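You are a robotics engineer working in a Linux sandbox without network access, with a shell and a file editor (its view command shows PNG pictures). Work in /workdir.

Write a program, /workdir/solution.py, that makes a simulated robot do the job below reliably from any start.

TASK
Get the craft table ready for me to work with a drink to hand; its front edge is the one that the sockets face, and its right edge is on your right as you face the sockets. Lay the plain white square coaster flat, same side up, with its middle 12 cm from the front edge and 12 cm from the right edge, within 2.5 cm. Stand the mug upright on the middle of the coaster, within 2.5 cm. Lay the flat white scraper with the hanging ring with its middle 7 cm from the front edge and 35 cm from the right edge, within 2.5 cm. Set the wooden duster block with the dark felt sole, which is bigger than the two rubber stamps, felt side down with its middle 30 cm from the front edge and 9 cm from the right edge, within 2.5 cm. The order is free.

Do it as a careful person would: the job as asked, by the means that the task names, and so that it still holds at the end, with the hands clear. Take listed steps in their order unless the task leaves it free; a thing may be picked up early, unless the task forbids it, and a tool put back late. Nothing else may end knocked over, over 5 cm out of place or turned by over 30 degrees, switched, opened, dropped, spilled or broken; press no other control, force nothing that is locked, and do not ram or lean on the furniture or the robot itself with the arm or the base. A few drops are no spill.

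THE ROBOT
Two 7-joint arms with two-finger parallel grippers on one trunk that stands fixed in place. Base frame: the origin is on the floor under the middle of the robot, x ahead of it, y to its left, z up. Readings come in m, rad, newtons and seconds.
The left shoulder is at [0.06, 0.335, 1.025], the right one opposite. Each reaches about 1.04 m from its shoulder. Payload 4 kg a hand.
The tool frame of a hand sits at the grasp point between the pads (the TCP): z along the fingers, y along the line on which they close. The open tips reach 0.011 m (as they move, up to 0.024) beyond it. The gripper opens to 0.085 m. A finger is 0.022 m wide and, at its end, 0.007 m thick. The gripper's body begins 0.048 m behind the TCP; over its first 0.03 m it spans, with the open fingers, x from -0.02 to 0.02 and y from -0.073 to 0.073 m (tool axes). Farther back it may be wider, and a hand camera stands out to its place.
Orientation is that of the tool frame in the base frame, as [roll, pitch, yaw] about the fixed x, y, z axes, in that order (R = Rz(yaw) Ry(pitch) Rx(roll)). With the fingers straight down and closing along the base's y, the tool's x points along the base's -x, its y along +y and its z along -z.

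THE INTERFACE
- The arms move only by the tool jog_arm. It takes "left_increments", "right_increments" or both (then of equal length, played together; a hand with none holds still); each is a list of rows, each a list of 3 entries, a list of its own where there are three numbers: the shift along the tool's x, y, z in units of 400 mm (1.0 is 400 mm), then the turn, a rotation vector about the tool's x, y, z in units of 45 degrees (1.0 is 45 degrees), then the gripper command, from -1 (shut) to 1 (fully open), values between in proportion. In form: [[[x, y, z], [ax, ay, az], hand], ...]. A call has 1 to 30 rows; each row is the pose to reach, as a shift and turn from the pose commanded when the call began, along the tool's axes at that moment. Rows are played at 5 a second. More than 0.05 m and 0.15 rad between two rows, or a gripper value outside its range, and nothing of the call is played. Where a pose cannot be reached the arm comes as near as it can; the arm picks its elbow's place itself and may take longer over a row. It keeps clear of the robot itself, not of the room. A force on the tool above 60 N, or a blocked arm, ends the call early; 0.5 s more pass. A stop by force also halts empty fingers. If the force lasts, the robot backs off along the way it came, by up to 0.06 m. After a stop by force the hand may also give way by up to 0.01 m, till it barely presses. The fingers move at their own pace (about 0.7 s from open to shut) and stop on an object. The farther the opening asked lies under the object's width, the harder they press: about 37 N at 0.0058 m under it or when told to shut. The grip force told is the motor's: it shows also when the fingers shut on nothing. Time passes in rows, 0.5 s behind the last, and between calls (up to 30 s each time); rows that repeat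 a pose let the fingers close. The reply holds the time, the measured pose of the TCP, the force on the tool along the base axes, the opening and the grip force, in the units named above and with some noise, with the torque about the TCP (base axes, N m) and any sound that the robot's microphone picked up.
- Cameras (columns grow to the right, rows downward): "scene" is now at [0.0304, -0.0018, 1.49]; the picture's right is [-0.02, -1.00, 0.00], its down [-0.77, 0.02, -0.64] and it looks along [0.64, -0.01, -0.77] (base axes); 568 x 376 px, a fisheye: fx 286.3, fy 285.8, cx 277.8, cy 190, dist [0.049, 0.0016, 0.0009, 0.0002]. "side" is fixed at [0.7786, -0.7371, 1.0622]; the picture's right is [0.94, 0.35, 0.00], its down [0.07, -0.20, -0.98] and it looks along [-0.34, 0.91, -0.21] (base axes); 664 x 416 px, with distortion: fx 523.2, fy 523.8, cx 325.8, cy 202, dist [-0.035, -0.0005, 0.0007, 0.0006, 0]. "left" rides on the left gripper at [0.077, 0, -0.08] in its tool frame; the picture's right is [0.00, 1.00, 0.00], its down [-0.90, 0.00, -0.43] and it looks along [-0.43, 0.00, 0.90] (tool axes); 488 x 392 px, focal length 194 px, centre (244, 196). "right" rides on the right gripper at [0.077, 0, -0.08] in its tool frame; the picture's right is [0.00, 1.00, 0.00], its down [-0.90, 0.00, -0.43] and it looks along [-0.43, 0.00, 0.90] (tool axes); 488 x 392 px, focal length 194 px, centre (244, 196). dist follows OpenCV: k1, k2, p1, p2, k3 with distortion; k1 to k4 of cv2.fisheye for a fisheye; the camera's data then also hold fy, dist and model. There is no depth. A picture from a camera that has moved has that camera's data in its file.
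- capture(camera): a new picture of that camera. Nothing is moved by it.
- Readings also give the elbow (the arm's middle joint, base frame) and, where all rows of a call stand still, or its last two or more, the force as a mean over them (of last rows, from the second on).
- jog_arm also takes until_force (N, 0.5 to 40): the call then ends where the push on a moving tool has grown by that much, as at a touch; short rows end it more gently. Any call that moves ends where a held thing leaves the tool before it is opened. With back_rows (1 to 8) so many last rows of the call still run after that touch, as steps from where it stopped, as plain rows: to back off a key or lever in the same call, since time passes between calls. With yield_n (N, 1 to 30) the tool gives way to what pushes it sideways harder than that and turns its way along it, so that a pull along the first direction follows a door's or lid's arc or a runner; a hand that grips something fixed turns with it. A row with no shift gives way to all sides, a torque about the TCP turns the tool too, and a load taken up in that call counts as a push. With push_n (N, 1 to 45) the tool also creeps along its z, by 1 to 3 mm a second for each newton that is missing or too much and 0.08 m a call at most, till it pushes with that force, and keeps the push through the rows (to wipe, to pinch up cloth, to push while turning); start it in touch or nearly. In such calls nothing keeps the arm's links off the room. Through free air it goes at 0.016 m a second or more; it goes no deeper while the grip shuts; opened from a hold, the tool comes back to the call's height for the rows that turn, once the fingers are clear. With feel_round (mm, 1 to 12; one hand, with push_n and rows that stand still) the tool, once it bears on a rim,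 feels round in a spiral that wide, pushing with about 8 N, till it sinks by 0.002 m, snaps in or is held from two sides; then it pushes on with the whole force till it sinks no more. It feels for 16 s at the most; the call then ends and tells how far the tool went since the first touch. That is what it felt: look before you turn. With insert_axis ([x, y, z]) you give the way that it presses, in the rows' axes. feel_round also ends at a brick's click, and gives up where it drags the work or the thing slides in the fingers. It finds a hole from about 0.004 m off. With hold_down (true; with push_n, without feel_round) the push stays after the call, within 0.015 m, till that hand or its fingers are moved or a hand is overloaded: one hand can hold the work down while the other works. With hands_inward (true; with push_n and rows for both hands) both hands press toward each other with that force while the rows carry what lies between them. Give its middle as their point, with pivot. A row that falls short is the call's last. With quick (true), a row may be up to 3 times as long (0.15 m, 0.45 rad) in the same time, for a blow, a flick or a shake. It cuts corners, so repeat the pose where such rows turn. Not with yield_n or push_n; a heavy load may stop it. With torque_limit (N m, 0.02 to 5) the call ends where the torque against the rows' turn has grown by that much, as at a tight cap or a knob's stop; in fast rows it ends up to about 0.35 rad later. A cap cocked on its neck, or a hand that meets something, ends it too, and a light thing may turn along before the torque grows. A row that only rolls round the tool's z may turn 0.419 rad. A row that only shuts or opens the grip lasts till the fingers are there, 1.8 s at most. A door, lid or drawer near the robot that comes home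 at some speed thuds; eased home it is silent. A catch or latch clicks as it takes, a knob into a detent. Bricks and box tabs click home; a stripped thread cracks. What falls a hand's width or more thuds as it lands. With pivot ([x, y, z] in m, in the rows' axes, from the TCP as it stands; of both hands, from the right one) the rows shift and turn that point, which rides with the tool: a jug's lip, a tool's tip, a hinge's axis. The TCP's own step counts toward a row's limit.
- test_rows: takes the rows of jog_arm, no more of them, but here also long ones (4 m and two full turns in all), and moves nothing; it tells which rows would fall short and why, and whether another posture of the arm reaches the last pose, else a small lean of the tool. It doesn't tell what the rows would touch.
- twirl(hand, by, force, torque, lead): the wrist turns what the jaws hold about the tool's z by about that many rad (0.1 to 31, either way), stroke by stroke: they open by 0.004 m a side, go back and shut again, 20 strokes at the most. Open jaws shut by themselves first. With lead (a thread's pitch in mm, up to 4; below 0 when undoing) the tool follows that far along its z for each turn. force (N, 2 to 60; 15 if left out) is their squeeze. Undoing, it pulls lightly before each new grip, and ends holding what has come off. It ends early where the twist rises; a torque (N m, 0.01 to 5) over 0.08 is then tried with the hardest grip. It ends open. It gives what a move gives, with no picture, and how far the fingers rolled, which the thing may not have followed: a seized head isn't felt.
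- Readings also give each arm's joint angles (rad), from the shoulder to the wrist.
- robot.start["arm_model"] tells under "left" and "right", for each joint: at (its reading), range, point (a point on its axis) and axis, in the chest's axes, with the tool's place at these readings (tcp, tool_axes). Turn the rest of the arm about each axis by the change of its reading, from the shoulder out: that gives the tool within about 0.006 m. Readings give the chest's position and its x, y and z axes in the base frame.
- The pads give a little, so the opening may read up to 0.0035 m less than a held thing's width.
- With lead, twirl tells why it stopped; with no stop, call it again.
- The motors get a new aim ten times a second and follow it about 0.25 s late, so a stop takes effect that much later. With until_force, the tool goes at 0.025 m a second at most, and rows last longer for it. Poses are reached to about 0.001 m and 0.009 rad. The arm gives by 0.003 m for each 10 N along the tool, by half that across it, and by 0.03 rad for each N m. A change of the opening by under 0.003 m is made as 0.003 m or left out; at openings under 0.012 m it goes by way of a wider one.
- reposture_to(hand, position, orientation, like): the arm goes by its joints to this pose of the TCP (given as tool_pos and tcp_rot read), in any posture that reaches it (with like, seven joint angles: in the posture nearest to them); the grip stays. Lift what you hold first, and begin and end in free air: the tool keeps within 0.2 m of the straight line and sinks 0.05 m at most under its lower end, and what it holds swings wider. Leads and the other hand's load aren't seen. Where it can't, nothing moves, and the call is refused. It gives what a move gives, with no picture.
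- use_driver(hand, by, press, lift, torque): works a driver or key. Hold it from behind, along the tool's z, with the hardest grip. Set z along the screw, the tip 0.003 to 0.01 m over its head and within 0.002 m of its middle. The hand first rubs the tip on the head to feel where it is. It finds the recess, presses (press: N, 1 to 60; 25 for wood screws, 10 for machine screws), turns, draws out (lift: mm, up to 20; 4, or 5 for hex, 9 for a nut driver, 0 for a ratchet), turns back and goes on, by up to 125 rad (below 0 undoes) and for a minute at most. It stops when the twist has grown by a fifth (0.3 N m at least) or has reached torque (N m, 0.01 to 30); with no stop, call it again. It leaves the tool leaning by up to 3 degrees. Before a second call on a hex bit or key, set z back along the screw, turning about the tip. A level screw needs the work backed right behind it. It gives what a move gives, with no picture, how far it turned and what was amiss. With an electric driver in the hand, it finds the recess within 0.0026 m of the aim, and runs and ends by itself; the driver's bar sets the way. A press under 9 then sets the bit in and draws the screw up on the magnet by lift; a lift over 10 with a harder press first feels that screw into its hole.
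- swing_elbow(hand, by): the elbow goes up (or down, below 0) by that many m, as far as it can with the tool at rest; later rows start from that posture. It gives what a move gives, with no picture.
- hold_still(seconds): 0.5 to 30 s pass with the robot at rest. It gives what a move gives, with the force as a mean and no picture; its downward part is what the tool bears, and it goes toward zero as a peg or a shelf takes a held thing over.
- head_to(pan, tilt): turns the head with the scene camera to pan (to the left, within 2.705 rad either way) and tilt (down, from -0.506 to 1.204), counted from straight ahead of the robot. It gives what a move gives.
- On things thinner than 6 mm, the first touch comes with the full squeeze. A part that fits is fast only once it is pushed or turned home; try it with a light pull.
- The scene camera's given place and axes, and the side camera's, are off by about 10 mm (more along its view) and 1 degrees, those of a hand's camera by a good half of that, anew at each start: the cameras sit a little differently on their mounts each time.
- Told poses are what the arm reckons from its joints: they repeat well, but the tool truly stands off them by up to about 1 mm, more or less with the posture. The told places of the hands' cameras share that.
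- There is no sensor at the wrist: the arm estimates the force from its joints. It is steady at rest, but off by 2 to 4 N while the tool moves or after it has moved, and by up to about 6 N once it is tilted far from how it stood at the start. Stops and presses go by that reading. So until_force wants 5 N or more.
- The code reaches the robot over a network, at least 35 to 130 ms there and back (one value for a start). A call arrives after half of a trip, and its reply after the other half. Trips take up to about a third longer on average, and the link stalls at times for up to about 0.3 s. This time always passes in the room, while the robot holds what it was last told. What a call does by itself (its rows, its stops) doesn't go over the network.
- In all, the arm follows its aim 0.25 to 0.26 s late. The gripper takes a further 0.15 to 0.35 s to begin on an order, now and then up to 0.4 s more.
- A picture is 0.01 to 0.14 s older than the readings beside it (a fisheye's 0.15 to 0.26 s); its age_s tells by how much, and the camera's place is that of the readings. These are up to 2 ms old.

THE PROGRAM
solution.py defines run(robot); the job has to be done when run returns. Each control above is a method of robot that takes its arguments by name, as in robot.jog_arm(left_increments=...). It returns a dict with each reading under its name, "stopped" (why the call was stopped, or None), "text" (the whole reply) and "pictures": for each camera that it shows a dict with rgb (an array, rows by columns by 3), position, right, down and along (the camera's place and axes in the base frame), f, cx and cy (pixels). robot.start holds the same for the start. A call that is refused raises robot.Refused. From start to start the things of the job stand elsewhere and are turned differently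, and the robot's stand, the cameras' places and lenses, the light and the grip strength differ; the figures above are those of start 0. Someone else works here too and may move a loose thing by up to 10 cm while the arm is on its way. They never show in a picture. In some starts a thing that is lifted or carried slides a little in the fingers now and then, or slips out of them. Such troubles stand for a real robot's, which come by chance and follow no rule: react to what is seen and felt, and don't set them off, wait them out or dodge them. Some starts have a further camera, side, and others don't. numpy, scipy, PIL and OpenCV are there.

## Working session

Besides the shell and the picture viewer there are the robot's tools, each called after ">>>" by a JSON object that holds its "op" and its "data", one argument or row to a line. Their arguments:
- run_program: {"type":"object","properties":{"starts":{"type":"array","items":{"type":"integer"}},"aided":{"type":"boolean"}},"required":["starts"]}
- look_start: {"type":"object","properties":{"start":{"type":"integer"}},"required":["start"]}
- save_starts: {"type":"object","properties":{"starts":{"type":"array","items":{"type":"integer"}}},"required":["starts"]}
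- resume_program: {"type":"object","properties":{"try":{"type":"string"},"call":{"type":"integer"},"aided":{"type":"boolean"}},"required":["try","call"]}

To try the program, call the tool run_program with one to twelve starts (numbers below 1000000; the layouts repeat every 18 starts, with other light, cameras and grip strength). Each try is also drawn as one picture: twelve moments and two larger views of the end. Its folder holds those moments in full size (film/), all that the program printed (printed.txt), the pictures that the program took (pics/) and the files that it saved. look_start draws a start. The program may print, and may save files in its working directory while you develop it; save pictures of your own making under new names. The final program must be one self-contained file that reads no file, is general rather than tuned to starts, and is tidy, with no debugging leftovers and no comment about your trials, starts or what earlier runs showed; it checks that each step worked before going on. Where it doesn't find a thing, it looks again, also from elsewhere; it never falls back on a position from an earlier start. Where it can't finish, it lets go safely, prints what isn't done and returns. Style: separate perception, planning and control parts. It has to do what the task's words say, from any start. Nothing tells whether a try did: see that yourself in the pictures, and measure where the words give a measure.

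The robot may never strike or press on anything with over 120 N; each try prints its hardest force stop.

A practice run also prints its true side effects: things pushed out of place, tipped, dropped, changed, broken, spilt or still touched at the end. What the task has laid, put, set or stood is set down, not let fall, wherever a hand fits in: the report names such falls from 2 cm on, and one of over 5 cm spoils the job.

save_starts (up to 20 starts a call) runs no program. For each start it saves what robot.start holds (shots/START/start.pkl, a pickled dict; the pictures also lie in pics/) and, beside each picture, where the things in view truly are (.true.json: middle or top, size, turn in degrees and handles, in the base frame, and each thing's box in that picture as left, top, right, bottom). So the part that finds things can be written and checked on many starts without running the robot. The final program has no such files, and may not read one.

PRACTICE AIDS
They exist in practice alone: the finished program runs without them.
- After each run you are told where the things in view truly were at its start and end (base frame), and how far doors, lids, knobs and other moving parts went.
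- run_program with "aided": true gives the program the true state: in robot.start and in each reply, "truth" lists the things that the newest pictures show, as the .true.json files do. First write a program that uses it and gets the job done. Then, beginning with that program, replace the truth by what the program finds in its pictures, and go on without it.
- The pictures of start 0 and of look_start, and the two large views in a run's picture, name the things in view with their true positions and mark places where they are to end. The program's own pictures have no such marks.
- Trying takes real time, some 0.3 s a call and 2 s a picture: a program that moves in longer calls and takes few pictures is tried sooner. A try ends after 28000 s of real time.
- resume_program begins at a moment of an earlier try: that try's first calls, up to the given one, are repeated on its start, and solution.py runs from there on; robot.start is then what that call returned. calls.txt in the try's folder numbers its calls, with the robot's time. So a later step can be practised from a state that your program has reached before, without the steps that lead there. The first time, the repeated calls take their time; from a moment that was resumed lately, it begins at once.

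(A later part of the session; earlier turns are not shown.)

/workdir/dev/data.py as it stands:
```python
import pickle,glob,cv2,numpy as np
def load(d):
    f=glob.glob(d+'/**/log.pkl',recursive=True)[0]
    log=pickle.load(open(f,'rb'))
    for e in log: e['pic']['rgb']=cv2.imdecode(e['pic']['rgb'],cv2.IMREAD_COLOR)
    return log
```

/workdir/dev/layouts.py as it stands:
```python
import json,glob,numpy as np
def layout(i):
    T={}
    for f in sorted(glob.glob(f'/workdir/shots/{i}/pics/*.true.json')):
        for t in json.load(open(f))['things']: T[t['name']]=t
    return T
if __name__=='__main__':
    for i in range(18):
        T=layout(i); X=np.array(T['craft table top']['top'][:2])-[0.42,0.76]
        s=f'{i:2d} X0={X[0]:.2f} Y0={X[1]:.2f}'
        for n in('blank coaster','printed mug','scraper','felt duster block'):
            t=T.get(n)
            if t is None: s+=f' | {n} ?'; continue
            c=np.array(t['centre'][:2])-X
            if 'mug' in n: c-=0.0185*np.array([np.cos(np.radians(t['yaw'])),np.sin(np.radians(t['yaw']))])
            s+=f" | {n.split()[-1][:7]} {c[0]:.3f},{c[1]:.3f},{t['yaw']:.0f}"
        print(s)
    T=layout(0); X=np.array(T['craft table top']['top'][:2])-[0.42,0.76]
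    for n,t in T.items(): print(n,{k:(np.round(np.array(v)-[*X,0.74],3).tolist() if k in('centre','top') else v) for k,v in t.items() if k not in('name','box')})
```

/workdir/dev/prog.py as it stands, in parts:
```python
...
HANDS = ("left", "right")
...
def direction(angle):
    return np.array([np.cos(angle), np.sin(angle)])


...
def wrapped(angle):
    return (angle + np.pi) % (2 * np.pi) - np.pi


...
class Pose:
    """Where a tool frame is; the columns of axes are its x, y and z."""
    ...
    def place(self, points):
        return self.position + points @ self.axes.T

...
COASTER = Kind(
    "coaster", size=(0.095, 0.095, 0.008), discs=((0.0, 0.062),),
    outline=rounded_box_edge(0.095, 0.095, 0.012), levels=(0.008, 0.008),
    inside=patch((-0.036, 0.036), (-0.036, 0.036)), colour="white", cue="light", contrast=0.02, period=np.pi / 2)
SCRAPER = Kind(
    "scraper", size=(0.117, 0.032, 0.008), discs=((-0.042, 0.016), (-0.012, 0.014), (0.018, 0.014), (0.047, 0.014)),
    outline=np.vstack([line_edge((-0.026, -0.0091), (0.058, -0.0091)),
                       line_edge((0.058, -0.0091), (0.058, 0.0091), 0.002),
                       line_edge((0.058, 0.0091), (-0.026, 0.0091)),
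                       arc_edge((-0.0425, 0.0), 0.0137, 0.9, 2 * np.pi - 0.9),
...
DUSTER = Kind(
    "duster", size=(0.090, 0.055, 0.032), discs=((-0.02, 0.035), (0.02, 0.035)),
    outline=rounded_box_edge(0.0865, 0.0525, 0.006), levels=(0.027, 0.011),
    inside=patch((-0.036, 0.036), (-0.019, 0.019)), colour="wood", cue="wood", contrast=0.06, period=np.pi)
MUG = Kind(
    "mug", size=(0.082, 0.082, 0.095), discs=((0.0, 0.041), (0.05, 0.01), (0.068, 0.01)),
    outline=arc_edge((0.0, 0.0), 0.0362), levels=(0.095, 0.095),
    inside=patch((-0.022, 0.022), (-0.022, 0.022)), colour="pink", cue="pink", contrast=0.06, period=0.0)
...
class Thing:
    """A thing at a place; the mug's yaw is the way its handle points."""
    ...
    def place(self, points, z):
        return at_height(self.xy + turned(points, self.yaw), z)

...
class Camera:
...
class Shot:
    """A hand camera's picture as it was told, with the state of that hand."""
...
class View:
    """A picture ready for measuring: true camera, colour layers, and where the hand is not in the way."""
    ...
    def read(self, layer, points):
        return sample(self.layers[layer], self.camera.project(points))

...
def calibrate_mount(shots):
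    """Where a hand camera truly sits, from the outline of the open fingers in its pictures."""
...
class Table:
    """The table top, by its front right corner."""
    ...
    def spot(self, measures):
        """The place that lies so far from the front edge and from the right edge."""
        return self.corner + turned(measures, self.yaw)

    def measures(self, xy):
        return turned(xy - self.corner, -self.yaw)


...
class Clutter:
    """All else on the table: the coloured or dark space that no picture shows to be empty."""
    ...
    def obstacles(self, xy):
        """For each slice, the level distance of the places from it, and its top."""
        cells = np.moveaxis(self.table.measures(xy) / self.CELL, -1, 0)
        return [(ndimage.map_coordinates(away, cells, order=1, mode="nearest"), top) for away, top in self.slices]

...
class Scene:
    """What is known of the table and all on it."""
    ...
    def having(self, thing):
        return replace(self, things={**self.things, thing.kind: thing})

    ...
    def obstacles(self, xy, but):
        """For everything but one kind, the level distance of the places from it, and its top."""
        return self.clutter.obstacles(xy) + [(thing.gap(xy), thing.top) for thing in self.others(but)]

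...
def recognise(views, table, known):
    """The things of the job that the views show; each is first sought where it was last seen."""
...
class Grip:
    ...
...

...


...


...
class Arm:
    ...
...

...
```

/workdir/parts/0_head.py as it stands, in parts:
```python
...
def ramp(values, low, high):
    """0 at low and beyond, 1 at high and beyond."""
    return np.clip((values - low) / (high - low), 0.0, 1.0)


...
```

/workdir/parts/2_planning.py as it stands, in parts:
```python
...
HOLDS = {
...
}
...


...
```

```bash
    last = scene.things[kind]
    thing = refine(unhidden([view], kind, scene.others(kind)), last, least_seen=0.25)
    return thing.score > 0.45 and distance(thing.xy, last.xy) < 0.006


def sag(view, expected):
    """How far a held mug hangs off the place where it should be."""
    mug = refine([view], expected, height_spread=0.02, spans=(16.0, 8.0, 4.0, 2.0, 1.0))
    if mug.score < LEAST_SCORE:
        raise Setback("the mug is not seen in the hand")
    return mug.base - expected.base


'''
open('parts/1_perception.py','w').write(p)
EOF
cat > parts/2_planning.py <<'EOF'
# ======================================================================================
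# Planning
# ======================================================================================

GOALS = {DUSTER: (0.30, 0.09), COASTER: (0.12, 0.12), SCRAPER: (0.07, 0.35)}    # from the front and right edge
JOB = (DUSTER, COASTER, SCRAPER, MUG)
SHOULDERS = {"left": np.array([0.06, 0.335, 1.025]), "right": np.array([0.06, -0.335, 1.025])}
WRIST = np.array([0.0, 0.0, -0.31])             # in the tool frame
STRETCH = (0.27, 0.715)                         # least and greatest distance of the wrist from the shoulder
CAMERA = np.array([0.077, 0.0, -0.08])          # in the tool frame
CAMERA_LEAN = np.radians(25.5)                  # the lean at which the camera looks straight down
TRAVEL_HEIGHT = 0.18                            # of the empty hand over the table
CARRY_HEIGHT = 0.016                            # of a load over what lies under it
GRID = 0.01 * np.moveaxis(np.indices((46, 121)), 0, -1)


@dataclass(frozen=True)
class Hold:
    """How the fingers take a kind of thing."""
    opening: float          # as they come down on it
    width: float            # once they have it
    tip_height: float       # of their lowest corner over its foot
    leans: tuple            # in degrees, the best first
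    stride: float           # how far it is taken in one go


HOLDS = {
    DUSTER: Hold(opening=FULL_OPENING, width=0.054, tip_height=0.011, leans=(28, 34, 40, 45, 50), stride=1.0),
    SCRAPER: Hold(opening=0.045, width=0.020, tip_height=0.0015, leans=(25, 15, 32, 39, 45), stride=1.0),
    MUG: Hold(opening=0.035, width=0.009, tip_height=0.066, leans=(32, 22, 40), stride=1.0),
    COASTER: Hold(opening=0.0, width=0.0, tip_height=0.008, leans=(25, 15, 33, 41), stride=0.4),
}


@dataclass(frozen=True, eq=False)
class Grip:
    """A hand's pose on a thing, in that thing's frame."""
    hand: str
    heading: float
    lean: float
    aside: float            # how far left of the thing's middle the fingers meet

    def pose(self, thing):
        hold, heading = HOLDS[thing.kind], thing.yaw + self.heading
        axes = tool_axes(heading, self.lean)
        tip = at_height(thing.xy + turned((0.0, self.aside), heading), thing.foot + hold.tip_height)
        return Pose(tip - axes @ lowest_corner(hold.width), axes)

    def ready(self, thing):
        """The fingertips just above the thing."""
        return self.pose(thing).shifted((thing.kind.size[2] - HOLDS[thing.kind].tip_height + 0.016) * UP)

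    def hover(self, thing, table):
        """Drawn back along the fingers to the height for travel."""
        ready = self.ready(thing)
        return ready.shifted(ready.axes[:, 2] * (ready.height - table.height - TRAVEL_HEIGHT) / np.cos(self.lean))


@dataclass(frozen=True, eq=False)
class Move:
    """A thing taken from its place along a path to another."""
    grip: Grip
    start: Thing
    path: list
    end: Thing

    def poses(self, table):
        """The hand's poses from its arrival to its leaving."""
        grip, start, end = self.grip, self.start, self.end
        path = self.path[::max(2, len(self.path) // 12)]
        return [grip.hover(start, table), grip.ready(start), *map(grip.pose, [start, *path, end]),
                grip.ready(end), grip.hover(end, table)]


def goal(scene, kind):
    """Where a thing's middle belongs.  The mug's handle counts a little towards its middle."""
    if kind is MUG:
        return scene.things[COASTER].xy - 0.005 * direction(scene.things[MUG].yaw)
    return scene.table.spot(GOALS[kind])


def in_place(scene, kind):
    thing = scene.things.get(kind)
    if thing is None:
        return False
    if kind is MUG:
        middles = (thing.xy, thing.xy + HANDLE_LENGTH / 2 * direction(thing.yaw))
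        return in_place(scene, COASTER) and all(distance(xy, scene.things[COASTER].xy) < 0.02 for xy in middles)
    return distance(thing.xy, goal(scene, kind)) < 0.015


def undone(scene):
    return [kind for kind in JOB if scene is None or not in_place(scene, kind)]


def strain(hand, poses):
    """How awkward the poses are for an arm; infinite if it cannot reach them."""
    wrists = np.array([pose.place(WRIST) for pose in poses])
    spans = wrists - SHOULDERS[hand]
    stretch = np.linalg.norm(spans, axis=1)
    ahead = np.array([pose.axes[:2, 0] for pose in poses])
    twist = np.abs(wrapped(np.arctan2(*ahead.T[::-1]) - np.arctan2(spans[:, 1], spans[:, 0]))).max()
    if stretch.min() < STRETCH[0] or stretch.max() > STRETCH[1] or twist > 1.3:
        return np.inf
    across = max(0.0, (-wrists[:, 1] * np.sign(SHOULDERS[hand][1])).max())
    return (max(0.0, stretch.max() - 0.62) / 0.07) ** 2 + (max(0.0, 0.36 - stretch.min()) / 0.07) ** 2 \
        + (twist / 0.7) ** 2 + (across / 0.12) ** 2


def crowding(scene, kind, poses):
    """How near the hand comes to all but the thing that it takes; infinite if it may touch."""
    centres, radii = hand_spheres(HOLDS[kind].opening)
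    points = np.array([pose.place(centres) for pose in poses])
    least = min(((np.hypot(np.maximum(gap, 0.0), np.maximum(points[..., 2] - top, 0.0)) - radii).min()
                 for gap, top in scene.obstacles(points[..., :2], but=kind)), default=np.inf)
    return np.inf if least < 0.004 else (max(0.0, 0.035 - least) / 0.015) ** 2


def room(scene, kind, xy, yaw):
    """For each obstacle, its level distance from a thing at these places and yaws, and its top."""
    discs = np.array(kind.discs)
    centres = xy[..., None, :] + discs[:, :1] * direction(np.asarray(yaw)).T[..., None, :]
    return [((gap - discs[:, 1]).min(axis=-1), top) for gap, top in scene.obstacles(centres, but=kind)]


def is_flat(scene, top):
    return top < scene.table.height + 0.02


@functools.cache
def grid_links():
    """The pairs of neighbouring cells of GRID, and their distances."""
    cells = np.indices(GRID.shape[:2]).reshape(2, -1).T
    links = []
    for step in ((0, 1), (1, 0), (1, 1), (1, -1), (1, 2), (1, -2), (2, 1), (2, -1)):
        inside = ((cells + step >= 0) & (cells + step < GRID.shape[:2])).all(axis=1)
        first = np.flatnonzero(inside)
        links.append((first, first + step[0] * GRID.shape[1] + step[1], np.full(len(first), 0.01 * np.hypot(*step))))
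    return [np.concatenate(column) for column in zip(*links)]


def route(scene, thing, target):
    """A short way to the target that keeps off other things and the table's edges, and its cost."""
    spots = scene.table.spot(GRID.reshape(-1, 2))
    toll = 1.0 + 25 * ramp(GRID.min(axis=-1).ravel(), 0.08, 0.01) ** 2
    for gap, top in room(scene, thing.kind, spots, thing.yaw):
        passable = thing.kind is not COASTER and is_flat(scene, top)
        toll += 2 * ramp(gap, 0.02, 0.0) if passable else 25 * ramp(gap, 0.05, -0.02) ** 2
    first, second, lengths = grid_links()
    graph = coo_matrix((lengths * (toll[first] + toll[second]) / 2, (first, second)), (len(spots), len(spots)))
    start, end = (np.linalg.norm(spots - xy, axis=1).argmin() for xy in (thing.xy, target))
    costs, onward = dijkstra(graph, directed=False, indices=end, return_predecessors=True)
    cells = [start]
    while cells[-1] != end:
        cells.append(onward[cells[-1]])
    way = np.vstack([thing.xy, spots[cells[1:-1]], target])
    for _ in range(8):
        way[1:-1] = (way[:-2] + 2 * way[1:-1] + way[2:]) / 4
    return way, costs[start]


def path_along(scene, start, way, turn):
    """The poses of a thing on a way and at its end; None if it would come too near something."""
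    kind = start.kind
    yaws = start.yaw + np.linspace(0.0, turn, len(way))
    end = scene.resting(replace(start, xy=way[-1], yaw=yaws[-1]))
    obstacles = room(scene, kind, way, yaws)
    feet = np.full(len(way), scene.table.height)
    if kind is not COASTER:
        for gap, top in obstacles:
            if is_flat(scene, top):
                feet[gap < 0.006] = np.maximum(feet[gap < 0.006], top)
        feet = ndimage.maximum_filter1d(feet, 3) + CARRY_HEIGHT
    gaps = np.min([np.where(feet < top, gap, np.inf) for gap, top in obstacles] + [feet * np.inf], axis=0)
    if gaps.min() < min(0.015, gaps[0] - 0.002, gaps[-1] - 0.002):
        return None
    if any(gap[-1] < 0.004 and top > end.foot + 0.001 for gap, top in obstacles):
        return None
    return [Thing(kind, *pose) for pose in zip(way, yaws, feet)], end


def grips(thing):
    """The ways to take a thing: boxes across their width, the mug by its wall, the coaster under the tips."""
    if thing.kind in (DUSTER, SCRAPER):
        choices = [(0.0, 0.0), (np.pi, 0.0)]
    else:
        headings = np.radians(np.arange(-60, 61, 15)) - thing.yaw
        choices = list(itertools.product(headings, (-0.0368, 0.0368) if thing.kind is MUG else (0.0,)))
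    if thing.kind is MUG:
        choices = [(heading, aside) for heading, aside in choices if turned((0.0, aside), heading)[0] < 0.0]
    return [Grip(hand, heading, np.radians(lean), aside)
            for hand in HANDS for heading, aside in choices for lean in HOLDS[thing.kind].leans]


def leg_moves(scene, start, way):
    """The moves that take a thing along a way, the best first."""
    kind, ranked = start.kind, []
    best_lean = np.radians(HOLDS[kind].leans[0])
    within_reach = [grip for grip in grips(start) if np.isfinite(strain(grip.hand, [grip.pose(start)]))]
    for turn in (0.0,) if kind in (DUSTER, SCRAPER) else (0.0, -0.4, 0.4):
        path = path_along(scene, start, way, turn)
        for grip in within_reach if path else ():
            move = Move(grip, start, *path)
            poses = move.poses(scene.table)
            cost = strain(grip.hand, poses) + ((grip.lean - best_lean) / 0.2) ** 2 + (turn / 0.5) ** 2
            if np.isfinite(cost):
                ranked.append((cost + crowding(scene, kind, poses), move))
    return [move for cost, move in sorted(ranked, key=lambda entry: entry[0]) if np.isfinite(cost)]


def moves_to(scene, kind, target):
    """The moves for the first leg of a thing's way to the target, if all of that way can be done."""
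    thing = scene.things[kind]
    way, _ = route(scene, thing, target)
    marks = mileage(way)
    fewest = int(marks[-1] / HOLDS[kind].stride) + 1
    for count in (fewest, fewest + 1):
        legs = [interpolate(way, marks, np.linspace(begin, end, int((end - begin) / 0.02) + 2))
                for begin, end in itertools.pairwise(np.linspace(0.0, marks[-1], count + 1))]
        if all(leg_moves(scene, scene.resting(replace(thing, xy=leg[0])), leg) for leg in legs[1:]):
            if moves := leg_moves(scene, thing, legs[0]):
                return moves
    return []


def parking_places(scene, thing):
    """Places close to the clutter where a thing is out of the way and covers no goal."""
    measures = GRID[:, ::3].reshape(-1, 2)
    spots = scene.table.spot(measures)
    finished = replace(scene, things={kind: replace(other, xy=goal(scene, kind))
                                      for kind, other in scene.things.items() if kind in GOALS})
    gaps = [gap for each in (scene, finished) for gap, _ in room(each, thing.kind, spots, thing.yaw)]
    least = np.min(gaps + [measures.min(axis=1) - 0.06, 0.3 - measures[:, 0]], axis=0)
    return [replace(thing, xy=xy, foot=scene.table.height) for xy in spots[(least > 0.008) & (least < 0.02)]]


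def direct_moves(scene, kind):
    return moves_to(scene, kind, goal(scene, kind))


def clearing_moves(scene, kind):
    """The moves that put another thing aside so that this one gets to its goal."""
    thing, target = scene.things[kind], goal(scene, kind)
    ranked = []
    for other in scene.others(kind):
        if other.kind is COASTER and kind is MUG:
            continue
        later = scene.table.spot(GOALS.get(other.kind, GOALS[COASTER]))
        for parked in parking_places(scene, other):
            detour = 1.5 * distance(other.xy, parked.xy) + distance(parked.xy, later) - distance(other.xy, later)
            if detour < 0.5:
                ranked.append((route(scene.having(parked), thing, target)[1] + detour, parked))
    for _, parked in sorted(ranked, key=lambda entry: entry[0])[:8]:
        if direct_moves(scene.having(parked), kind) and (moves := moves_to(scene, parked.kind, parked.xy)):
            return moves
    return []


def next_moves(scene):
    """The choices for the next step.  The coaster goes before the scraper, whose goal is in its way."""
    due = [kind for kind in undone(scene) if kind in scene.things and (kind is not MUG or in_place(scene, COASTER))]
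    for group in ((DUSTER, COASTER), (SCRAPER, MUG)):
        for planner, kind in itertools.product((direct_moves, clearing_moves), group):
            if kind in due and (moves := planner(scene, kind)):
                return moves
    return []


def viewpoint(table, measures):
    """A hand and its pose for a view from above these measures, or None if they are out of reach."""
    xy = table.spot(measures)
    hand = "right" if xy[1] < 0.08 else "left"
    for lean in CAMERA_LEAN + np.radians((0, 5, -5, 10, -10, 15, 20)):
        axes = tool_axes(table.yaw, lean)
        pose = Pose(at_height(xy - (axes @ CAMERA)[:2], table.height + TRAVEL_HEIGHT + 0.02), axes)
        if np.isfinite(strain(hand, [pose])):
            return hand, pose
    return None


def overview_stations(attempt):
    """Measures from which to see the whole front of the table; they differ from attempt to attempt."""
    return np.array([(0.10, 0.06), (0.22, 0.30), (0.22, 0.60), (0.10, 0.88)]) \
        + 0.05 * np.array([np.sin(2.0 * attempt), np.sin(1.3 * attempt)])


def close_stations(table, things):
    """Measures from which to see the things, and under the mug, from both sides."""
    stations = []
    for thing, aside in itertools.product(things, (-0.11, 0.11)):
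        station = np.maximum(table.measures(thing.xy) + (-0.09, aside), (0.03, -0.05))
        if all(distance(station, other) > 0.13 for other in stations):
            stations.append(station)
    return stations


EOF
cat > parts/3_control.py <<'EOF'
# ======================================================================================
# Control
# ======================================================================================

TRAVEL_PACE, CARRY_PACE, FEELING_PACE = 0.042, 0.016, 0.005     # longest shift from one row to the next
TURN_PACE = 0.12
ROWS_A_CALL = 27
TOUCH_FORCE = 6.0
SLIDE_FORCE = 9.0
RESTING = {"left": Pose(np.array([0.46, 0.55, 1.06]), tool_axes(0.0, CAMERA_LEAN)),
           "right": Pose(np.array([0.46, -0.52, 1.06]), tool_axes(0.0, CAMERA_LEAN))}
POSTURES = {"left": [0.0, 0.4, 0.0, 1.7, 0.0, 0.7, 0.0], "right": [0.0, 0.4, -0.5, 1.7, 0.0, 0.7, 0.0]}


class Arm:
    """One arm with its gripper and its camera."""

    def __init__(self, robot, hand):
        self.robot, self.hand = robot, hand
        self.readings = robot.start
        self.opening = FULL_OPENING     # as commanded
        self.hold = None                # of the thing that the fingers are shut on

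    @property
    def pose(self):
        return Pose(np.array(self.readings[f"{self.hand}_tool_pos"], float),
                    Rotation.from_euler("xyz", self.readings[f"{self.hand}_tcp_rot"]).as_matrix())

    @property
    def width(self):
        return self.readings[f"{self.hand}_gripper_width"]

    def _rows(self, poses):
        here = self.pose
        return {f"{self.hand}_increments": [
            [((pose.position - here.position) @ here.axes / 0.4).tolist(),
             (here.turn_to(pose) / (np.pi / 4)).tolist(), 2 * self.opening / FULL_OPENING - 1] for pose in poses]}

    def _play(self, poses, **options):
        self.readings = self.robot.jog_arm(**self._rows(poses), **options)
        return self.readings["stopped"]

    def _follow(self, poses, pace, **options):
        """Go through the poses, starting and ending gently; returns why the arm stopped early, if it did."""
        poses = [self.pose, *poses]
        marks = np.cumsum([0.0] + [max(distance(a.position, b.position) / pace,
                                       np.linalg.norm(a.turn_to(b)) / TURN_PACE, 1e-3)
                                   for a, b in itertools.pairwise(poses)])
        turning = Slerp(marks, Rotation.from_matrix([pose.axes for pose in poses]))
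        calls = int(1.5 * marks[-1] / ROWS_A_CALL) + 1
        for begin, end in itertools.pairwise(np.linspace(0.0, marks[-1], calls + 1)):
            share = np.linspace(0.0, 1.0, int(1.5 * (end - begin)) + 2)[1:]
            at = np.minimum(begin + (end - begin) * share ** 2 * (3 - 2 * share), marks[-1])
            rows = list(map(Pose, interpolate([pose.position for pose in poses], marks, at), turning(at).as_matrix()))
            if stopped := self._play(rows + rows[-1:], **options):
                return stopped
            if distance(self.pose.position, rows[-1].position) > 0.012 \
                    or np.linalg.norm(self.pose.turn_to(rows[-1])) > 0.06:
                raise Setback(f"the {self.hand} arm fell short")
        return None

    def move(self, poses, pace=TRAVEL_PACE, **options):
        if stopped := self._follow(poses, pace, **options):
            raise Setback(stopped)

    def can_reach(self, poses):
        return "fall short" not in self.robot.test_rows(**self._rows(poses))["text"]

    def reposture(self, pose):
        """Go to a pose with the elbow up and the wrist in the middle of its range."""
        self.readings = self.robot.reposture_to(
            hand=self.hand, position=pose.position.tolist(), like=POSTURES[self.hand],
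            orientation=Rotation.from_matrix(pose.axes).as_euler("xyz").tolist())

    def lower(self, height):
        """Go straight down to a height, or until something is felt; returns whether it was."""
        return bool(self._follow([self.pose.at(height)], FEELING_PACE, until_force=TOUCH_FORCE))

    def touch_down(self, height):
        """Feel for a surface that the hand should meet at about this height."""
        felt = self.lower(height - 0.012)
        if felt and self.pose.height > height + 0.005:
            felt = self.lower(height - 0.012)
        if not felt:
            raise Setback(f"the {self.hand} hand felt nothing under it")

    def slide(self, poses):
        """Go through the poses while pressing down."""
        self.move(poses, CARRY_PACE, push_n=SLIDE_FORCE, insert_axis=(-UP @ self.pose.axes).tolist())

    def set_opening(self, opening):
        self.opening = opening
        self._play([self.pose] * 2)

    def shut_on(self, hold):
        self.hold = hold
        self.set_opening(0.0)
        self.check_grip()

    def check_grip(self):
        if not max(self.hold.width - 0.007, 0.003) < self.width < self.hold.width + 0.009:
            raise Setback(f"the {self.hand} hand does not hold what it should")

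    def release(self):
        self.set_opening(max(self.hold.opening, min(self.width + 0.02, FULL_OPENING)))
        self.hold = None

    def withdraw(self, height):
        """Set down whatever is held, let go and rise to a height."""
        if self.hold and self.width > 0.002:
            self.lower(self.pose.height - 0.05)
            self.release()
        self.hold = None
        if self.pose.height < height - 0.01:
            self.move([self.pose.at(height)])

    def shot(self):
        picture = self.robot.capture(camera=self.hand)["pictures"][self.hand]
        camera = Camera(np.array(picture["position"], float),
                        np.column_stack([picture["right"], picture["down"], picture["along"]]),
                        picture["f"], np.array([picture["cx"], picture["cy"]], float))
        return Shot(np.asarray(picture["rgb"]), camera, self.pose, self.width)


EOF
cat > parts/4_job.py <<'EOF'
# ======================================================================================
# The job
# ======================================================================================

FIRST_LOOKS = ((0.52, -0.22, 1.06), (0.60, -0.40, 1.10), (0.42, -0.10, 1.15), (0.45, -0.50, 1.15))
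USUAL_TABLE_HEIGHT = 0.75
MOST_ATTEMPTS = 10
MOST_MOVES = 16


class Job:
    """Looks, moves one thing at a time and looks again, until a fresh survey shows all in place."""

    def __init__(self, robot):
        self.troubles = (Setback, robot.Refused)
        self.arms = {hand: Arm(robot, hand) for hand in HANDS}
        self.mounts = {}
        self.table = None
        self.scene = None

    def work(self):
        """Returns whether a last survey showed the job done."""
        for attempt in range(MOST_ATTEMPTS):
            try:
                self.survey(attempt)
                if not undone(self.scene):
                    return True
                self.arrange()
            except self.troubles as trouble:
                print(f"Looking again: {trouble}")
                self.withdraw()
        return False

    def finish(self):
        self.withdraw()
        for hand in HANDS:
            with contextlib.suppress(*self.troubles):
                self.rest(hand)

    def withdraw(self):
        height = (self.table.height if self.table else USUAL_TABLE_HEIGHT) + TRAVEL_HEIGHT
        for arm in self.arms.values():
            with contextlib.suppress(*self.troubles):
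                arm.withdraw(height)

    def rest(self, hand):
        """Take a hand out of the other's way."""
        arm = self.arms[hand]
        if distance(arm.pose.position, RESTING[hand].position) > 0.02:
            self.travel(arm, RESTING[hand], FULL_OPENING)

    def travel(self, arm, pose, opening):
        arm.opening = opening
        if np.linalg.norm(arm.pose.turn_to(pose)) > 2.4:
            arm.reposture(pose)
        else:
            arm.move([pose])

    def take_arm(self, hand):
        """The arm of this hand, once the other one is out of its way."""
        self.rest("left" if hand == "right" else "right")
        return self.arms[hand]

    def view(self, arm):
        return View(arm.shot(), self.mounts[arm.hand])

    def shots_from(self, table, stations):
        """A picture from above each station that can be reached, with the hand that took it."""
        viewpoints = filter(None, (viewpoint(table, station) for station in stations))
        shots = []
        for hand, pose in sorted(viewpoints, key=lambda entry: entry[1].position[1]):
            arm = self.take_arm(hand)
            self.travel(arm, pose, FULL_OPENING)
            shots.append((hand, arm.shot()))
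        return shots

    def views_of(self, shots):
        return [View(shot, self.mounts[hand]) for hand, shot in shots]

    def get_bearings(self, attempt):
        """Find the table and where the cameras truly sit; returns the views that were taken for it."""
        arm = self.take_arm("right")
        position = np.array(FIRST_LOOKS[attempt % len(FIRST_LOOKS)])
        self.travel(arm, Pose(position, tool_axes(0.0, CAMERA_LEAN)), FULL_OPENING)
        first = arm.shot()
        rough = spot_table(View(first, np.zeros(6)), USUAL_TABLE_HEIGHT)
        if rough is None:
            raise Setback("the table's corner is not in sight")
        shots = [("right", first)] + self.shots_from(rough, overview_stations(attempt))
        self.mounts = {hand: calibrate_mount([shot for taker, shot in shots if taker == hand]) for hand in HANDS}
        views = self.views_of(shots)
        self.table = measure_table(views[:3], rough)
        if self.table is None:
            raise Setback("the table's edges are not clear")
        return views

    def survey(self, attempt):
        """Find all things afresh: near their last places, and failing that all over the table."""
        known = self.scene.things if self.scene else {}
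        views, things = [], {}
        if self.table is None:
            views = self.get_bearings(attempt)
        elif len(known) == len(JOB):
            views = self.views_of(self.shots_from(self.table, close_stations(self.table, known.values())))
            things = recognise(views, self.table, known)
            if len(things) == len(JOB):
                self.scene = replace(self.scene, things=things)
                return
        if things or not views:
            views += self.views_of(self.shots_from(self.table, overview_stations(attempt)))
        things = recognise(views, self.table, known)
        if len(things) < len(JOB):
            views += self.views_of(self.shots_from(self.table, overview_stations(attempt + 1) + (-0.05, 0.12)))
            things = recognise(views, self.table, known)
        self.scene = Scene(self.table, Clutter(views, self.table, things.values()), things)

    def arrange(self):
        for _ in range(MOST_MOVES):
            if not undone(self.scene):
                return
            self.make(self.choose_move())

    def choose_move(self):
        for move in next_moves(self.scene)[:20]:
            if self.take_arm(move.grip.hand).can_reach(move.poses(self.table)):
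                return move
        raise Setback("no way is open for the " + " or the ".join(kind.name for kind in undone(self.scene)))

    def sight(self, arm, kind):
        """Look at a thing from where the hand is, and note its place."""
        thing = track(self.view(arm), self.scene, kind)
        if thing is None:
            raise Setback(f"the {kind.name} is not where it was")
        self.scene = self.scene.having(thing)
        return thing

    def close_in(self, arm, move):
        """Bring the fingers just above the thing, by eye; returns it, or None if it has left the planned place."""
        grip, planned = move.grip, move.start
        self.travel(arm, grip.hover(planned, self.table), HOLDS[planned.kind].opening)
        last = None
        for _ in range(5):
            thing = self.sight(arm, planned.kind)
            if distance(thing.xy, planned.xy) > 0.012 or abs(wrapped(thing.yaw - planned.yaw)) > 0.3:
                break
            arm.move([grip.ready(thing)])
            if last and distance(thing.xy, last.xy) < 0.003:
                return thing
            last = thing
        arm.withdraw(self.table.height + TRAVEL_HEIGHT)
        return None

    def come_down(self, arm, thing, pose):
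        """Lower the fingers to their pose on the thing, and see that it is still there."""
        if thing.kind in (COASTER, SCRAPER):
            arm.touch_down(pose.height - 0.002)
        else:
            arm.lower(pose.height)
        if arm.pose.height > pose.height + 0.005:
            raise Setback(f"the fingers met something on their way down to the {thing.kind.name}")
        if thing.kind is SCRAPER:
            arm.move([arm.pose.shifted(0.004 * UP)])
        if not still_there(self.view(arm), self.scene, thing.kind):
            raise Setback(f"the {thing.kind.name} is not at the fingers")

    def carry(self, arm, move, offset):
        """Pick a thing up, carry it low along its path and set it down."""
        grip, kind = move.grip, move.start.kind
        arm.shut_on(HOLDS[kind])
        for stretch in (move.path[:1], move.path[1:]):
            arm.move([grip.pose(thing).shifted(offset) for thing in stretch], CARRY_PACE)
            arm.check_grip()
            if kind is MUG:
                offset = offset - sag(self.view(arm), stretch[-1])
        if kind is MUG:
            arm.move([grip.pose(move.path[-1]).shifted(offset)], CARRY_PACE)
        arm.touch_down(grip.pose(move.end).shifted(offset).height)
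        arm.release()

    def make(self, move):
        """Do one move and see where it has left the thing."""
        grip, arm = move.grip, self.arms[move.grip.hand]
        thing = self.close_in(arm, move)
        if thing is None:
            return
        move = move.starting_from(thing)
        self.come_down(arm, thing, grip.pose(thing))
        offset = arm.pose.position - grip.pose(thing).position
        if thing.kind is COASTER:
            arm.slide([grip.pose(each).shifted(offset) for each in move.path[1:]])
        else:
            self.carry(arm, move, offset)
        self.scene = self.scene.having(move.end)
        arm.move([arm.pose.at(grip.ready(move.end).height)], CARRY_PACE)
        self.travel(arm, grip.hover(move.end, self.table), FULL_OPENING)
        self.sight(arm, thing.kind)


def run(robot):
    job = Job(robot)
    try:
        done = job.work()
    finally:
        job.finish()
    if done:
        print("The coaster, the mug, the scraper and the duster are in place.")
    elif missing := undone(job.scene):
        print("Not done: " + ", ".join(f"the {kind.name} is not in its place" for kind in missing) + ".")
    else:
        print("Not done: the last look to confirm the places failed.")
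EOF
python3 - <<'EOF'
p=open('/workdir/parts/2_planning.py').read()
p=p.replace('''    def poses(self, table):
''','''    def starting_from(self, thing):
        """This move for the thing as it was seen from close by, a little off the planned start."""
        shift, turn = thing.xy - self.start.xy, wrapped(thing.yaw - self.start.yaw)
        path = [replace(each, xy=each.xy + share * shift, yaw=each.yaw + turn)
                for each, share in zip(self.path, np.linspace(1.0, 0.0, len(self.path)))]
        return Move(self.grip, thing, path, replace(self.end, yaw=path[-1].yaw))

    def poses(self, table):
''')
open('/workdir/parts/2_planning.py','w').write(p)
h=open('/workdir/parts/0_head.py').read().replace("import copy\n","import contextlib\nimport copy\n")
open('/workdir/parts/0_head.py','w').write(h)
EOF
cat > build.sh <<'EOF'
#!/bin/sh
cd /workdir
cat parts/0_head.py parts/1_perception.py parts/2_planning.py parts/3_control.py parts/4_job.py > dev/prog.py
if [ "$1" = dev ]; then cat dev/prog.py dev/hook.py > solution.py; elif [ "$1" = clean ]; then cp dev/prog.py solution.py; fi
python3 -m py_compile dev/prog.py && wc -l dev/prog.py
EOF
chmod +x build.sh && ./build.sh
```

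```text
1282 dev/prog.py
```

```bash
cd /workdir/dev && cat > ev.py <<'EOF'
import sys,time,glob; sys.path.insert(0,'/workdir/dev')
from data import *
exec(open('/workdir/dev/prog.py').read())
np.set_printoptions(precision=1,suppress=True,linewidth=200)
NAMES={'blank coaster':COASTER,'scraper':SCRAPER,'felt duster block':DUSTER,'printed mug':MUG}
def shot(e):
    p=e['pic']; return Shot(p['rgb'],Camera(np.array(p['position']),np.column_stack([p['right'],p['down'],p['along']]),p['f'],np.array([p['cx'],p['cy']])),Pose(*e['pose']),e['w'])
def true(t):
    k=NAMES[t['name']]; xy=np.array(t['centre'][:2]); yaw=np.radians(t['yaw'])
    if k is MUG: xy=xy-0.0185*direction(yaw)
    if k is SCRAPER: yaw+=np.pi/2
    return Thing(k,xy,yaw,t['foot_top_z'][0])
def mounts(log):
    return {h:calibrate_mount([shot(e) for e in log if e['hand']==h and e['w']>0.084][:5]) for h in HANDS}
EOF
cat > p1.py <<'EOF'
exec(open('/workdir/dev/ev.py').read())
from layouts import layout
log=load('../runs/005_start18'); M=mounts(log)
X=np.array(log[-1]['known']['craft table top']['top'][:2])-[0.42,0.76]
sv=[e for e in log if e['tag'] in('home','survey')]; V=[View(shot(e),M[e['hand']]) for e in sv]
T=Table(X,0.0,0.74); C=Clutter(V,T,recognise(V,T,{}).values())
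def scene_of(i):
    L=layout(i); T=Table(np.array(L['craft table top']['top'][:2])-[0.42,0.76],0.0,0.74); c=copy.copy(C); c.table=T
    return Scene(T,c,{k:true(L[n]) for n,k in NAMES.items()})
def draw(s,moves):
    G=0.0025*np.moveaxis(np.indices((170,400)),0,-1)-[0.02,0.02]; xy=s.table.spot(G); im=np.full((170,400,3),255,np.uint8)
    im[G.min(-1)<0]=120
    for gap,top in s.obstacles(xy,None): im[gap<0]=200 if is_flat(s,top) else 150
    px=lambda p:tuple(int(a) for a in ((s.table.measures(p)+0.02)/0.0025)[::-1])
    for m in moves:
        col=(0,0,255) if m.grip.hand=='right' else (255,0,0)
        for a,b in itertools.pairwise(m.path): cv2.line(im,px(a.xy),px(b.xy),col,1)
        e=np.abs(m.end.gap(xy))<0.0013; im[e]=col
        for t in(m.start,m.end):
            p=m.grip.pose(t); cv2.line(im,px(p.position[:2]),px(p.place(WRIST*0.3)[:2]),(0,150,0),2)
    return np.ascontiguousarray(im[::-1,::-1])
def play(s,disturb=None):
    moves=[]; t0=time.time(); s0=s
    while undone(s) and len(moves)<12:
        ms=next_moves(s)
        if not ms: break
        moves.append(ms[0]); s=s.having(ms[0].end)
    txt=' '.join(f"{m.start.kind.name[0]}{m.grip.hand[0].upper()}(h{np.degrees(wrapped(m.start.yaw+m.grip.heading)):.0f},l{np.degrees(m.grip.lean):.0f},t{np.degrees(m.end.yaw-m.start.yaw):.0f})" for m in moves)
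    return moves,f"{'FAIL '+str([k.name for k in undone(s)]) if undone(s) else 'ok'} {time.time()-t0:.1f}s {txt}"
if __name__=='__main__':
    ims=[]
    for i in range(18):
        s=scene_of(i); moves,txt=play(s); print(i,txt); im=draw(s,moves); cv2.putText(im,str(i),(3,15),0,0.5,(0,0,0)); ims.append(im)
    cv2.imwrite('t.png',np.vstack([np.hstack(ims[k:k+3]) for k in range(0,18,3)]))
EOF
python3 p1.py
```

```text
0 ok 1.7s dR(h-1,l28,t0) mL(h-30,l32,t0) cL(h-15,l25,t0) cR(h30,l25,t0) mR(h30,l32,t0) sR(h-3,l15,t0)
1 ok 0.6s dR(h-1,l28,t0) cL(h-15,l25,t0) cR(h30,l25,t-23) sR(h-3,l25,t0) mR(h15,l32,t0)
2 ok 1.8s dR(h-1,l28,t0) mL(h-30,l32,t0) cL(h-30,l25,t0) cR(h15,l15,t0) sR(h-3,l25,t0) mR(h15,l32,t0)
3 ok 0.6s dR(h-1,l28,t0) cL(h0,l25,t0) cR(h30,l25,t0) sR(h-3,l25,t0) mR(h30,l32,t0)
4 ok 0.6s dR(h-1,l28,t0) cL(h15,l25,t-23) cL(h-30,l25,t0) sL(h-3,l25,t0) mL(h-15,l32,t0)
5 ok 0.6s dR(h-1,l40,t0) cL(h0,l15,t0) cR(h30,l25,t0) mL(h-30,l32,t0) sR(h-3,l25,t0)
6 ok 0.6s dR(h-1,l34,t0) cL(h0,l25,t0) cR(h30,l25,t0) sR(h-3,l25,t0) mL(h-15,l40,t-23)
7 ok 1.7s dR(h-1,l34,t0) mR(h30,l32,t0) cL(h-15,l25,t0) cR(h15,l25,t0) mR(h15,l32,t0) sR(h-3,l25,t0)
8 ok 1.7s dR(h-1,l28,t0) mL(h-30,l32,t0) cL(h-15,l15,t0) cR(h30,l15,t0) mR(h15,l32,t0) sR(h-3,l15,t0)
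9 ok 0.6s dR(h-1,l28,t0) cL(h0,l25,t-23) cR(h30,l25,t-23) sR(h-3,l25,t0) mL(h-15,l32,t-23)
10 ok 1.8s dR(h-1,l28,t0) mL(h-15,l22,t0) cL(h0,l15,t0) cR(h45,l25,t-23) sL(h-3,l25,t0) mL(h-30,l32,t0)
11 ok 1.6s dR(h-1,l28,t0) mL(h-30,l32,t0) cL(h0,l25,t0) cR(h30,l25,t0) mR(h30,l32,t0) sR(h-3,l15,t0)
12 ok 1.7s dR(h-1,l28,t0) mL(h-30,l32,t0) cL(h-30,l25,t0) cR(h15,l25,t0) mR(h15,l32,t0) sR(h-3,l15,t0)
13 ok 2.0s dR(h-1,l28,t0) mL(h-15,l32,t0) cL(h-15,l25,t0) cR(h15,l25,t0) sR(h-3,l25,t0) mR(h15,l32,t0)
14 ok 2.0s dR(h-1,l34,t0) mL(h-15,l32,t0) cL(h-15,l25,t0) cR(h30,l25,t0) sR(h-3,l25,t0) mR(h45,l32,t-23)
15 ok 1.7s dR(h-1,l28,t0) mR(h30,l32,t0) cL(h0,l25,t0) cR(h30,l25,t-23) mR(h15,l32,t0) sR(h-3,l15,t0)
16 ok 1.6s dR(h-1,l28,t0) mL(h-15,l32,t0) cL(h0,l15,t0) cR(h30,l25,t0) sR(h-3,l25,t0) mR(h30,l32,t0)
17 ok 2.5s sR(h-3,l32,t0) dR(h-1,l50,t0) mL(h-15,l32,t0) cL(h0,l25,t0) cR(h30,l25,t0) sL(h-3,l32,t0) mL(h-30,l40,t0)
```

View /workdir/dev/t.png

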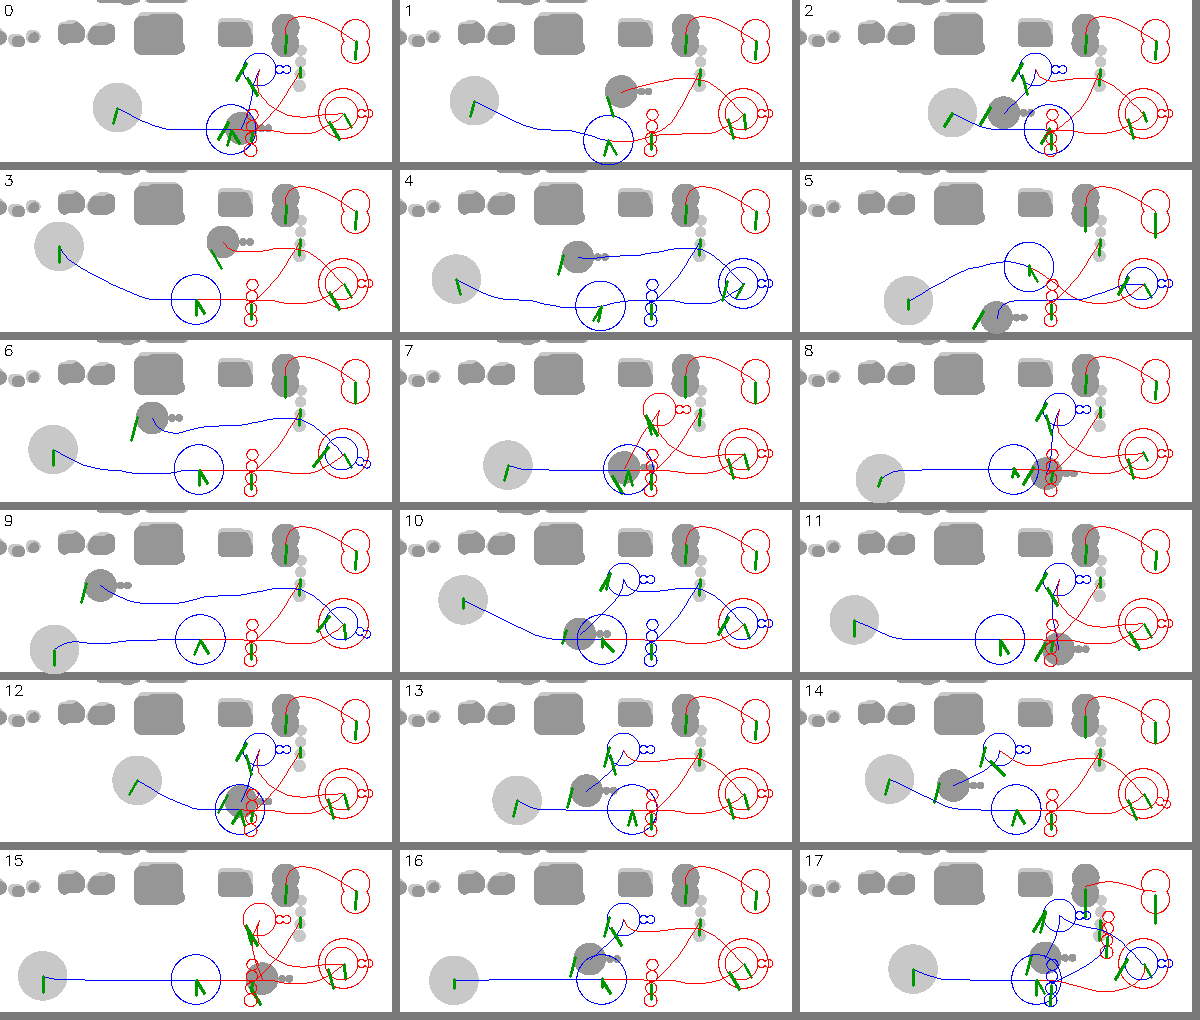

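```bash
cd /workdir && python3 - <<'EOF'
p=open('/workdir/parts/2_planning.py').read()
p=p.replace("toll += 2 * ramp(gap, 0.02, 0.0) if passable","toll += 0.3 * ramp(gap, 0.02, 0.0) if passable")
p=p.replace("    stride: float           # how far it is taken in one go\n","    stride: float = 1.0     # how far it is taken in one go\n    margin: float = 0.015   # how far it keeps off other things on its way\n")
p=p.replace(", stride=1.0)",")").replace("stride=0.4)","stride=0.4, margin=0.03)")
p=p.replace("min(0.015, gaps[0] - 0.002, gaps[-1] - 0.002)","min(HOLDS[kind].margin, gaps[0] - 0.002, gaps[-1] - 0.002)")
open('/workdir/parts/2_planning.py','w').write(p)
EOF
./build.sh; cd dev; python3 p1.py; cat > p2.py <<'EOF'
__name__='x'; exec(open('/workdir/dev/p1.py').read())
rng=np.random.default_rng(int(sys.argv[1])); S=[scene_of(i) for i in range(18)]; ims=[]; n=0; bad=0
while n<int(sys.argv[2]):
    i=rng.integers(18); s=S[i]; k=JOB[rng.choice(4,p=[.15,.35,.15,.35])]; t=s.things[k]
    t=replace(t,xy=t.xy+rng.uniform(0.04,0.1)*direction(rng.uniform(0,7)),yaw=t.yaw+rng.normal(0,0.15))
    m=s.table.measures(t.xy)
    if m.min()<0.03 or min(g for g,_ in room(s,k,t.xy[None],t.yaw))<0.0: continue
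    s=s.having(t); n+=1; moves,txt=play(s)
    if 'FAIL' in txt or len(moves)>7:
        bad+=1; print(i,k.name,np.round(m*1000),txt); im=draw(s,moves); cv2.putText(im,str(i),(3,15),0,0.5,(0,0,0)); ims.append(im)
print(n,bad)
if ims:
    ims=ims[:18]
    while len(ims)%3: ims.append(ims[0]*0)
    cv2.imwrite(f't{sys.argv[1]}.png',np.vstack([np.hstack(ims[k:k+3]) for k in range(0,len(ims),3)]))
EOF
(OMP_NUM_THREADS=1 python3 p2.py 1 120 > o1.txt &  OMP_NUM_THREADS=1 python3 p2.py 2 120 > o2.txt; wait); cat o1.txt o2.txt
```

```text
1283 dev/prog.py
0 ok 1.7s dR(h-1,l28,t0) mL(h-30,l32,t0) cL(h-15,l25,t0) cR(h30,l25,t0) mR(h15,l32,t0) sR(h-3,l15,t0)
1 ok 0.6s dR(h-1,l28,t0) cL(h-15,l25,t0) cR(h30,l25,t-23) sR(h-3,l25,t0) mR(h15,l32,t0)
2 ok 2.1s dR(h-1,l28,t0) mL(h-30,l32,t0) cL(h-30,l25,t0) cR(h15,l15,t0) sR(h-3,l25,t0) mR(h15,l32,t0)
3 ok 1.1s dR(h-1,l28,t0) cL(h0,l25,t0) cR(h30,l25,t0) sR(h-3,l25,t0) mR(h30,l32,t0)
4 ok 2.1s dR(h-1,l28,t0) mL(h0,l32,t0) cL(h15,l25,t-23) cL(h-30,l25,t0) sL(h-3,l25,t0) mL(h-15,l32,t-23)
5 ok 0.7s dR(h-1,l34,t0) cL(h0,l15,t0) cR(h30,l25,t0) mL(h-30,l32,t0) sR(h-3,l25,t0)
6 ok 0.7s dR(h-1,l34,t0) cL(h0,l25,t0) cR(h30,l25,t0) sR(h-3,l25,t0) mL(h-15,l40,t-23)
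7 ok 1.7s dR(h-1,l34,t0) mR(h30,l32,t0) cL(h-15,l25,t0) cR(h15,l25,t0) mR(h15,l32,t0) sR(h-3,l25,t0)
8 ok 1.6s dR(h-1,l28,t0) mL(h-30,l32,t0) cL(h-15,l15,t0) cR(h30,l15,t0) mR(h15,l32,t0) sR(h-3,l15,t0)
9 ok 0.6s dR(h-1,l28,t0) cL(h0,l25,t-23) cR(h30,l25,t-23) sR(h-3,l25,t0) mL(h-15,l32,t-23)
10 ok 1.8s dR(h-1,l28,t0) mL(h-15,l22,t0) cL(h0,l15,t0) cR(h45,l25,t-23) sL(h-3,l25,t0) mL(h-30,l32,t0)
11 ok 1.6s dR(h-1,l28,t0) mL(h-30,l32,t0) cL(h0,l25,t0) cR(h30,l25,t0) mR(h15,l32,t0) sR(h-3,l15,t0)
12 ok 1.8s dR(h-1,l28,t0) mL(h-30,l32,t0) cL(h-30,l25,t0) cR(h15,l25,t0) mR(h15,l32,t0) sR(h-3,l15,t0)
13 ok 2.0s dR(h-1,l28,t0) mL(h-15,l32,t0) cL(h-15,l25,t0) cR(h15,l25,t0) sR(h-3,l25,t0) mR(h15,l32,t0)
14 ok 2.1s dR(h-1,l28,t0) mL(h-15,l32,t0) cL(h-15,l25,t0) cR(h30,l25,t0) sR(h-3,l25,t0) mR(h45,l32,t-23)
15 ok 1.9s dR(h-1,l28,t0) mR(h30,l32,t0) cL(h0,l25,t0) cR(h30,l25,t-23) mR(h15,l32,t0) sR(h-3,l15,t0)
16 ok 1.5s dR(h-1,l28,t0) mL(h-15,l32,t0) cL(h0,l15,t0) cR(h30,l25,t0) sR(h-3,l25,t0) mR(h30,l32,t0)
17 ok 1.3s dR(h-1,l50,t0) mL(h-15,l32,t0) cL(h0,l25,t0) cL(h-30,l33,t0) mL(h-15,l32,t0) sL(h-3,l32,t0)
1 scraper [295. 153.] FAIL ['scraper'] 2.2s dR(h-1,l28,t0) cL(h-15,l25,t0) cR(h30,l25,t-23) mR(h15,l32,t0)
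12 scraper [242. 134.] ok 9.0s sR(h-3,l25,t0) dR(h-1,l28,t0) mL(h-30,l32,t0) sR(h-3,l15,t0) cL(h-30,l25,t0) cR(h15,l25,t0) sR(h-3,l25,t0) mR(h15,l32,t0)
6 duster [375. 299.] FAIL ['duster'] 3.9s cL(h0,l25,t0) cR(h30,l25,t0) sR(h-3,l25,t0) mL(h-15,l40,t-23)
17 duster [277. 292.] FAIL ['duster', 'scraper'] 6.2s mL(h-15,l32,t0) cL(h0,l25,t0) cL(h-30,l33,t0) mL(h-15,l32,t0)
17 duster [297. 312.] FAIL ['duster'] 6.5s mL(h-15,l32,t0) cL(h0,l25,t0) cR(h30,l25,t0) sL(h-3,l39,t0) mL(h-30,l32,t0)
13 scraper [162. 240.] FAIL ['coaster', 'mug'] 4.1s dR(h-1,l28,t0) sR(h-8,l25,t0)
5 duster [389. 290.] FAIL ['duster'] 3.7s cL(h0,l15,t0) cR(h30,l25,t0) mL(h-30,l32,t0) sR(h-3,l25,t0)
15 scraper [269. 143.] ok 11.3s sR(h-8,l15,t0) dR(h-1,l28,t0) mR(h30,l32,t0) sR(h-8,l15,t0) cL(h0,l25,t0) cR(h30,l25,t-23) mR(h15,l32,t0) sR(h-8,l25,t0)
17 mug [178. 340.] ok 4.7s mL(h-15,l32,t0) cL(h0,l25,t0) cL(h-30,l33,t0) mL(h-15,l32,t0) sR(h-3,l32,t0) dR(h-1,l50,t0) dR(h-1,l40,t0) sL(h-3,l25,t0)
5 duster [351. 291.] FAIL ['duster'] 3.5s cL(h0,l15,t0) cR(h30,l25,t0) mL(h-30,l32,t0) sR(h-3,l25,t0)
120 10
10 duster [322. 311.] FAIL ['duster'] 7.6s mL(h-15,l22,t0) cL(h0,l15,t0) cR(h45,l25,t-23) sL(h-3,l25,t0) mL(h-30,l32,t0)
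17 duster [401. 302.] FAIL ['duster'] 5.0s mL(h-15,l32,t0) cL(h0,l25,t0) cL(h-30,l33,t0) mL(h-15,l32,t0) sL(h-3,l32,t0)
13 scraper [272. 158.] FAIL ['scraper'] 4.2s dR(h-1,l28,t0) mL(h-15,l32,t0) cL(h-15,l25,t0) cR(h15,l25,t0) mR(h15,l32,t0)
17 mug [188. 365.] ok 4.3s mL(h-15,l32,t0) cL(h0,l25,t0) cL(h-30,l33,t0) mL(h-15,l32,t0) sR(h-3,l32,t0) dR(h-1,l50,t0) dR(h-1,l40,t0) sL(h-3,l25,t0)
120 4
```

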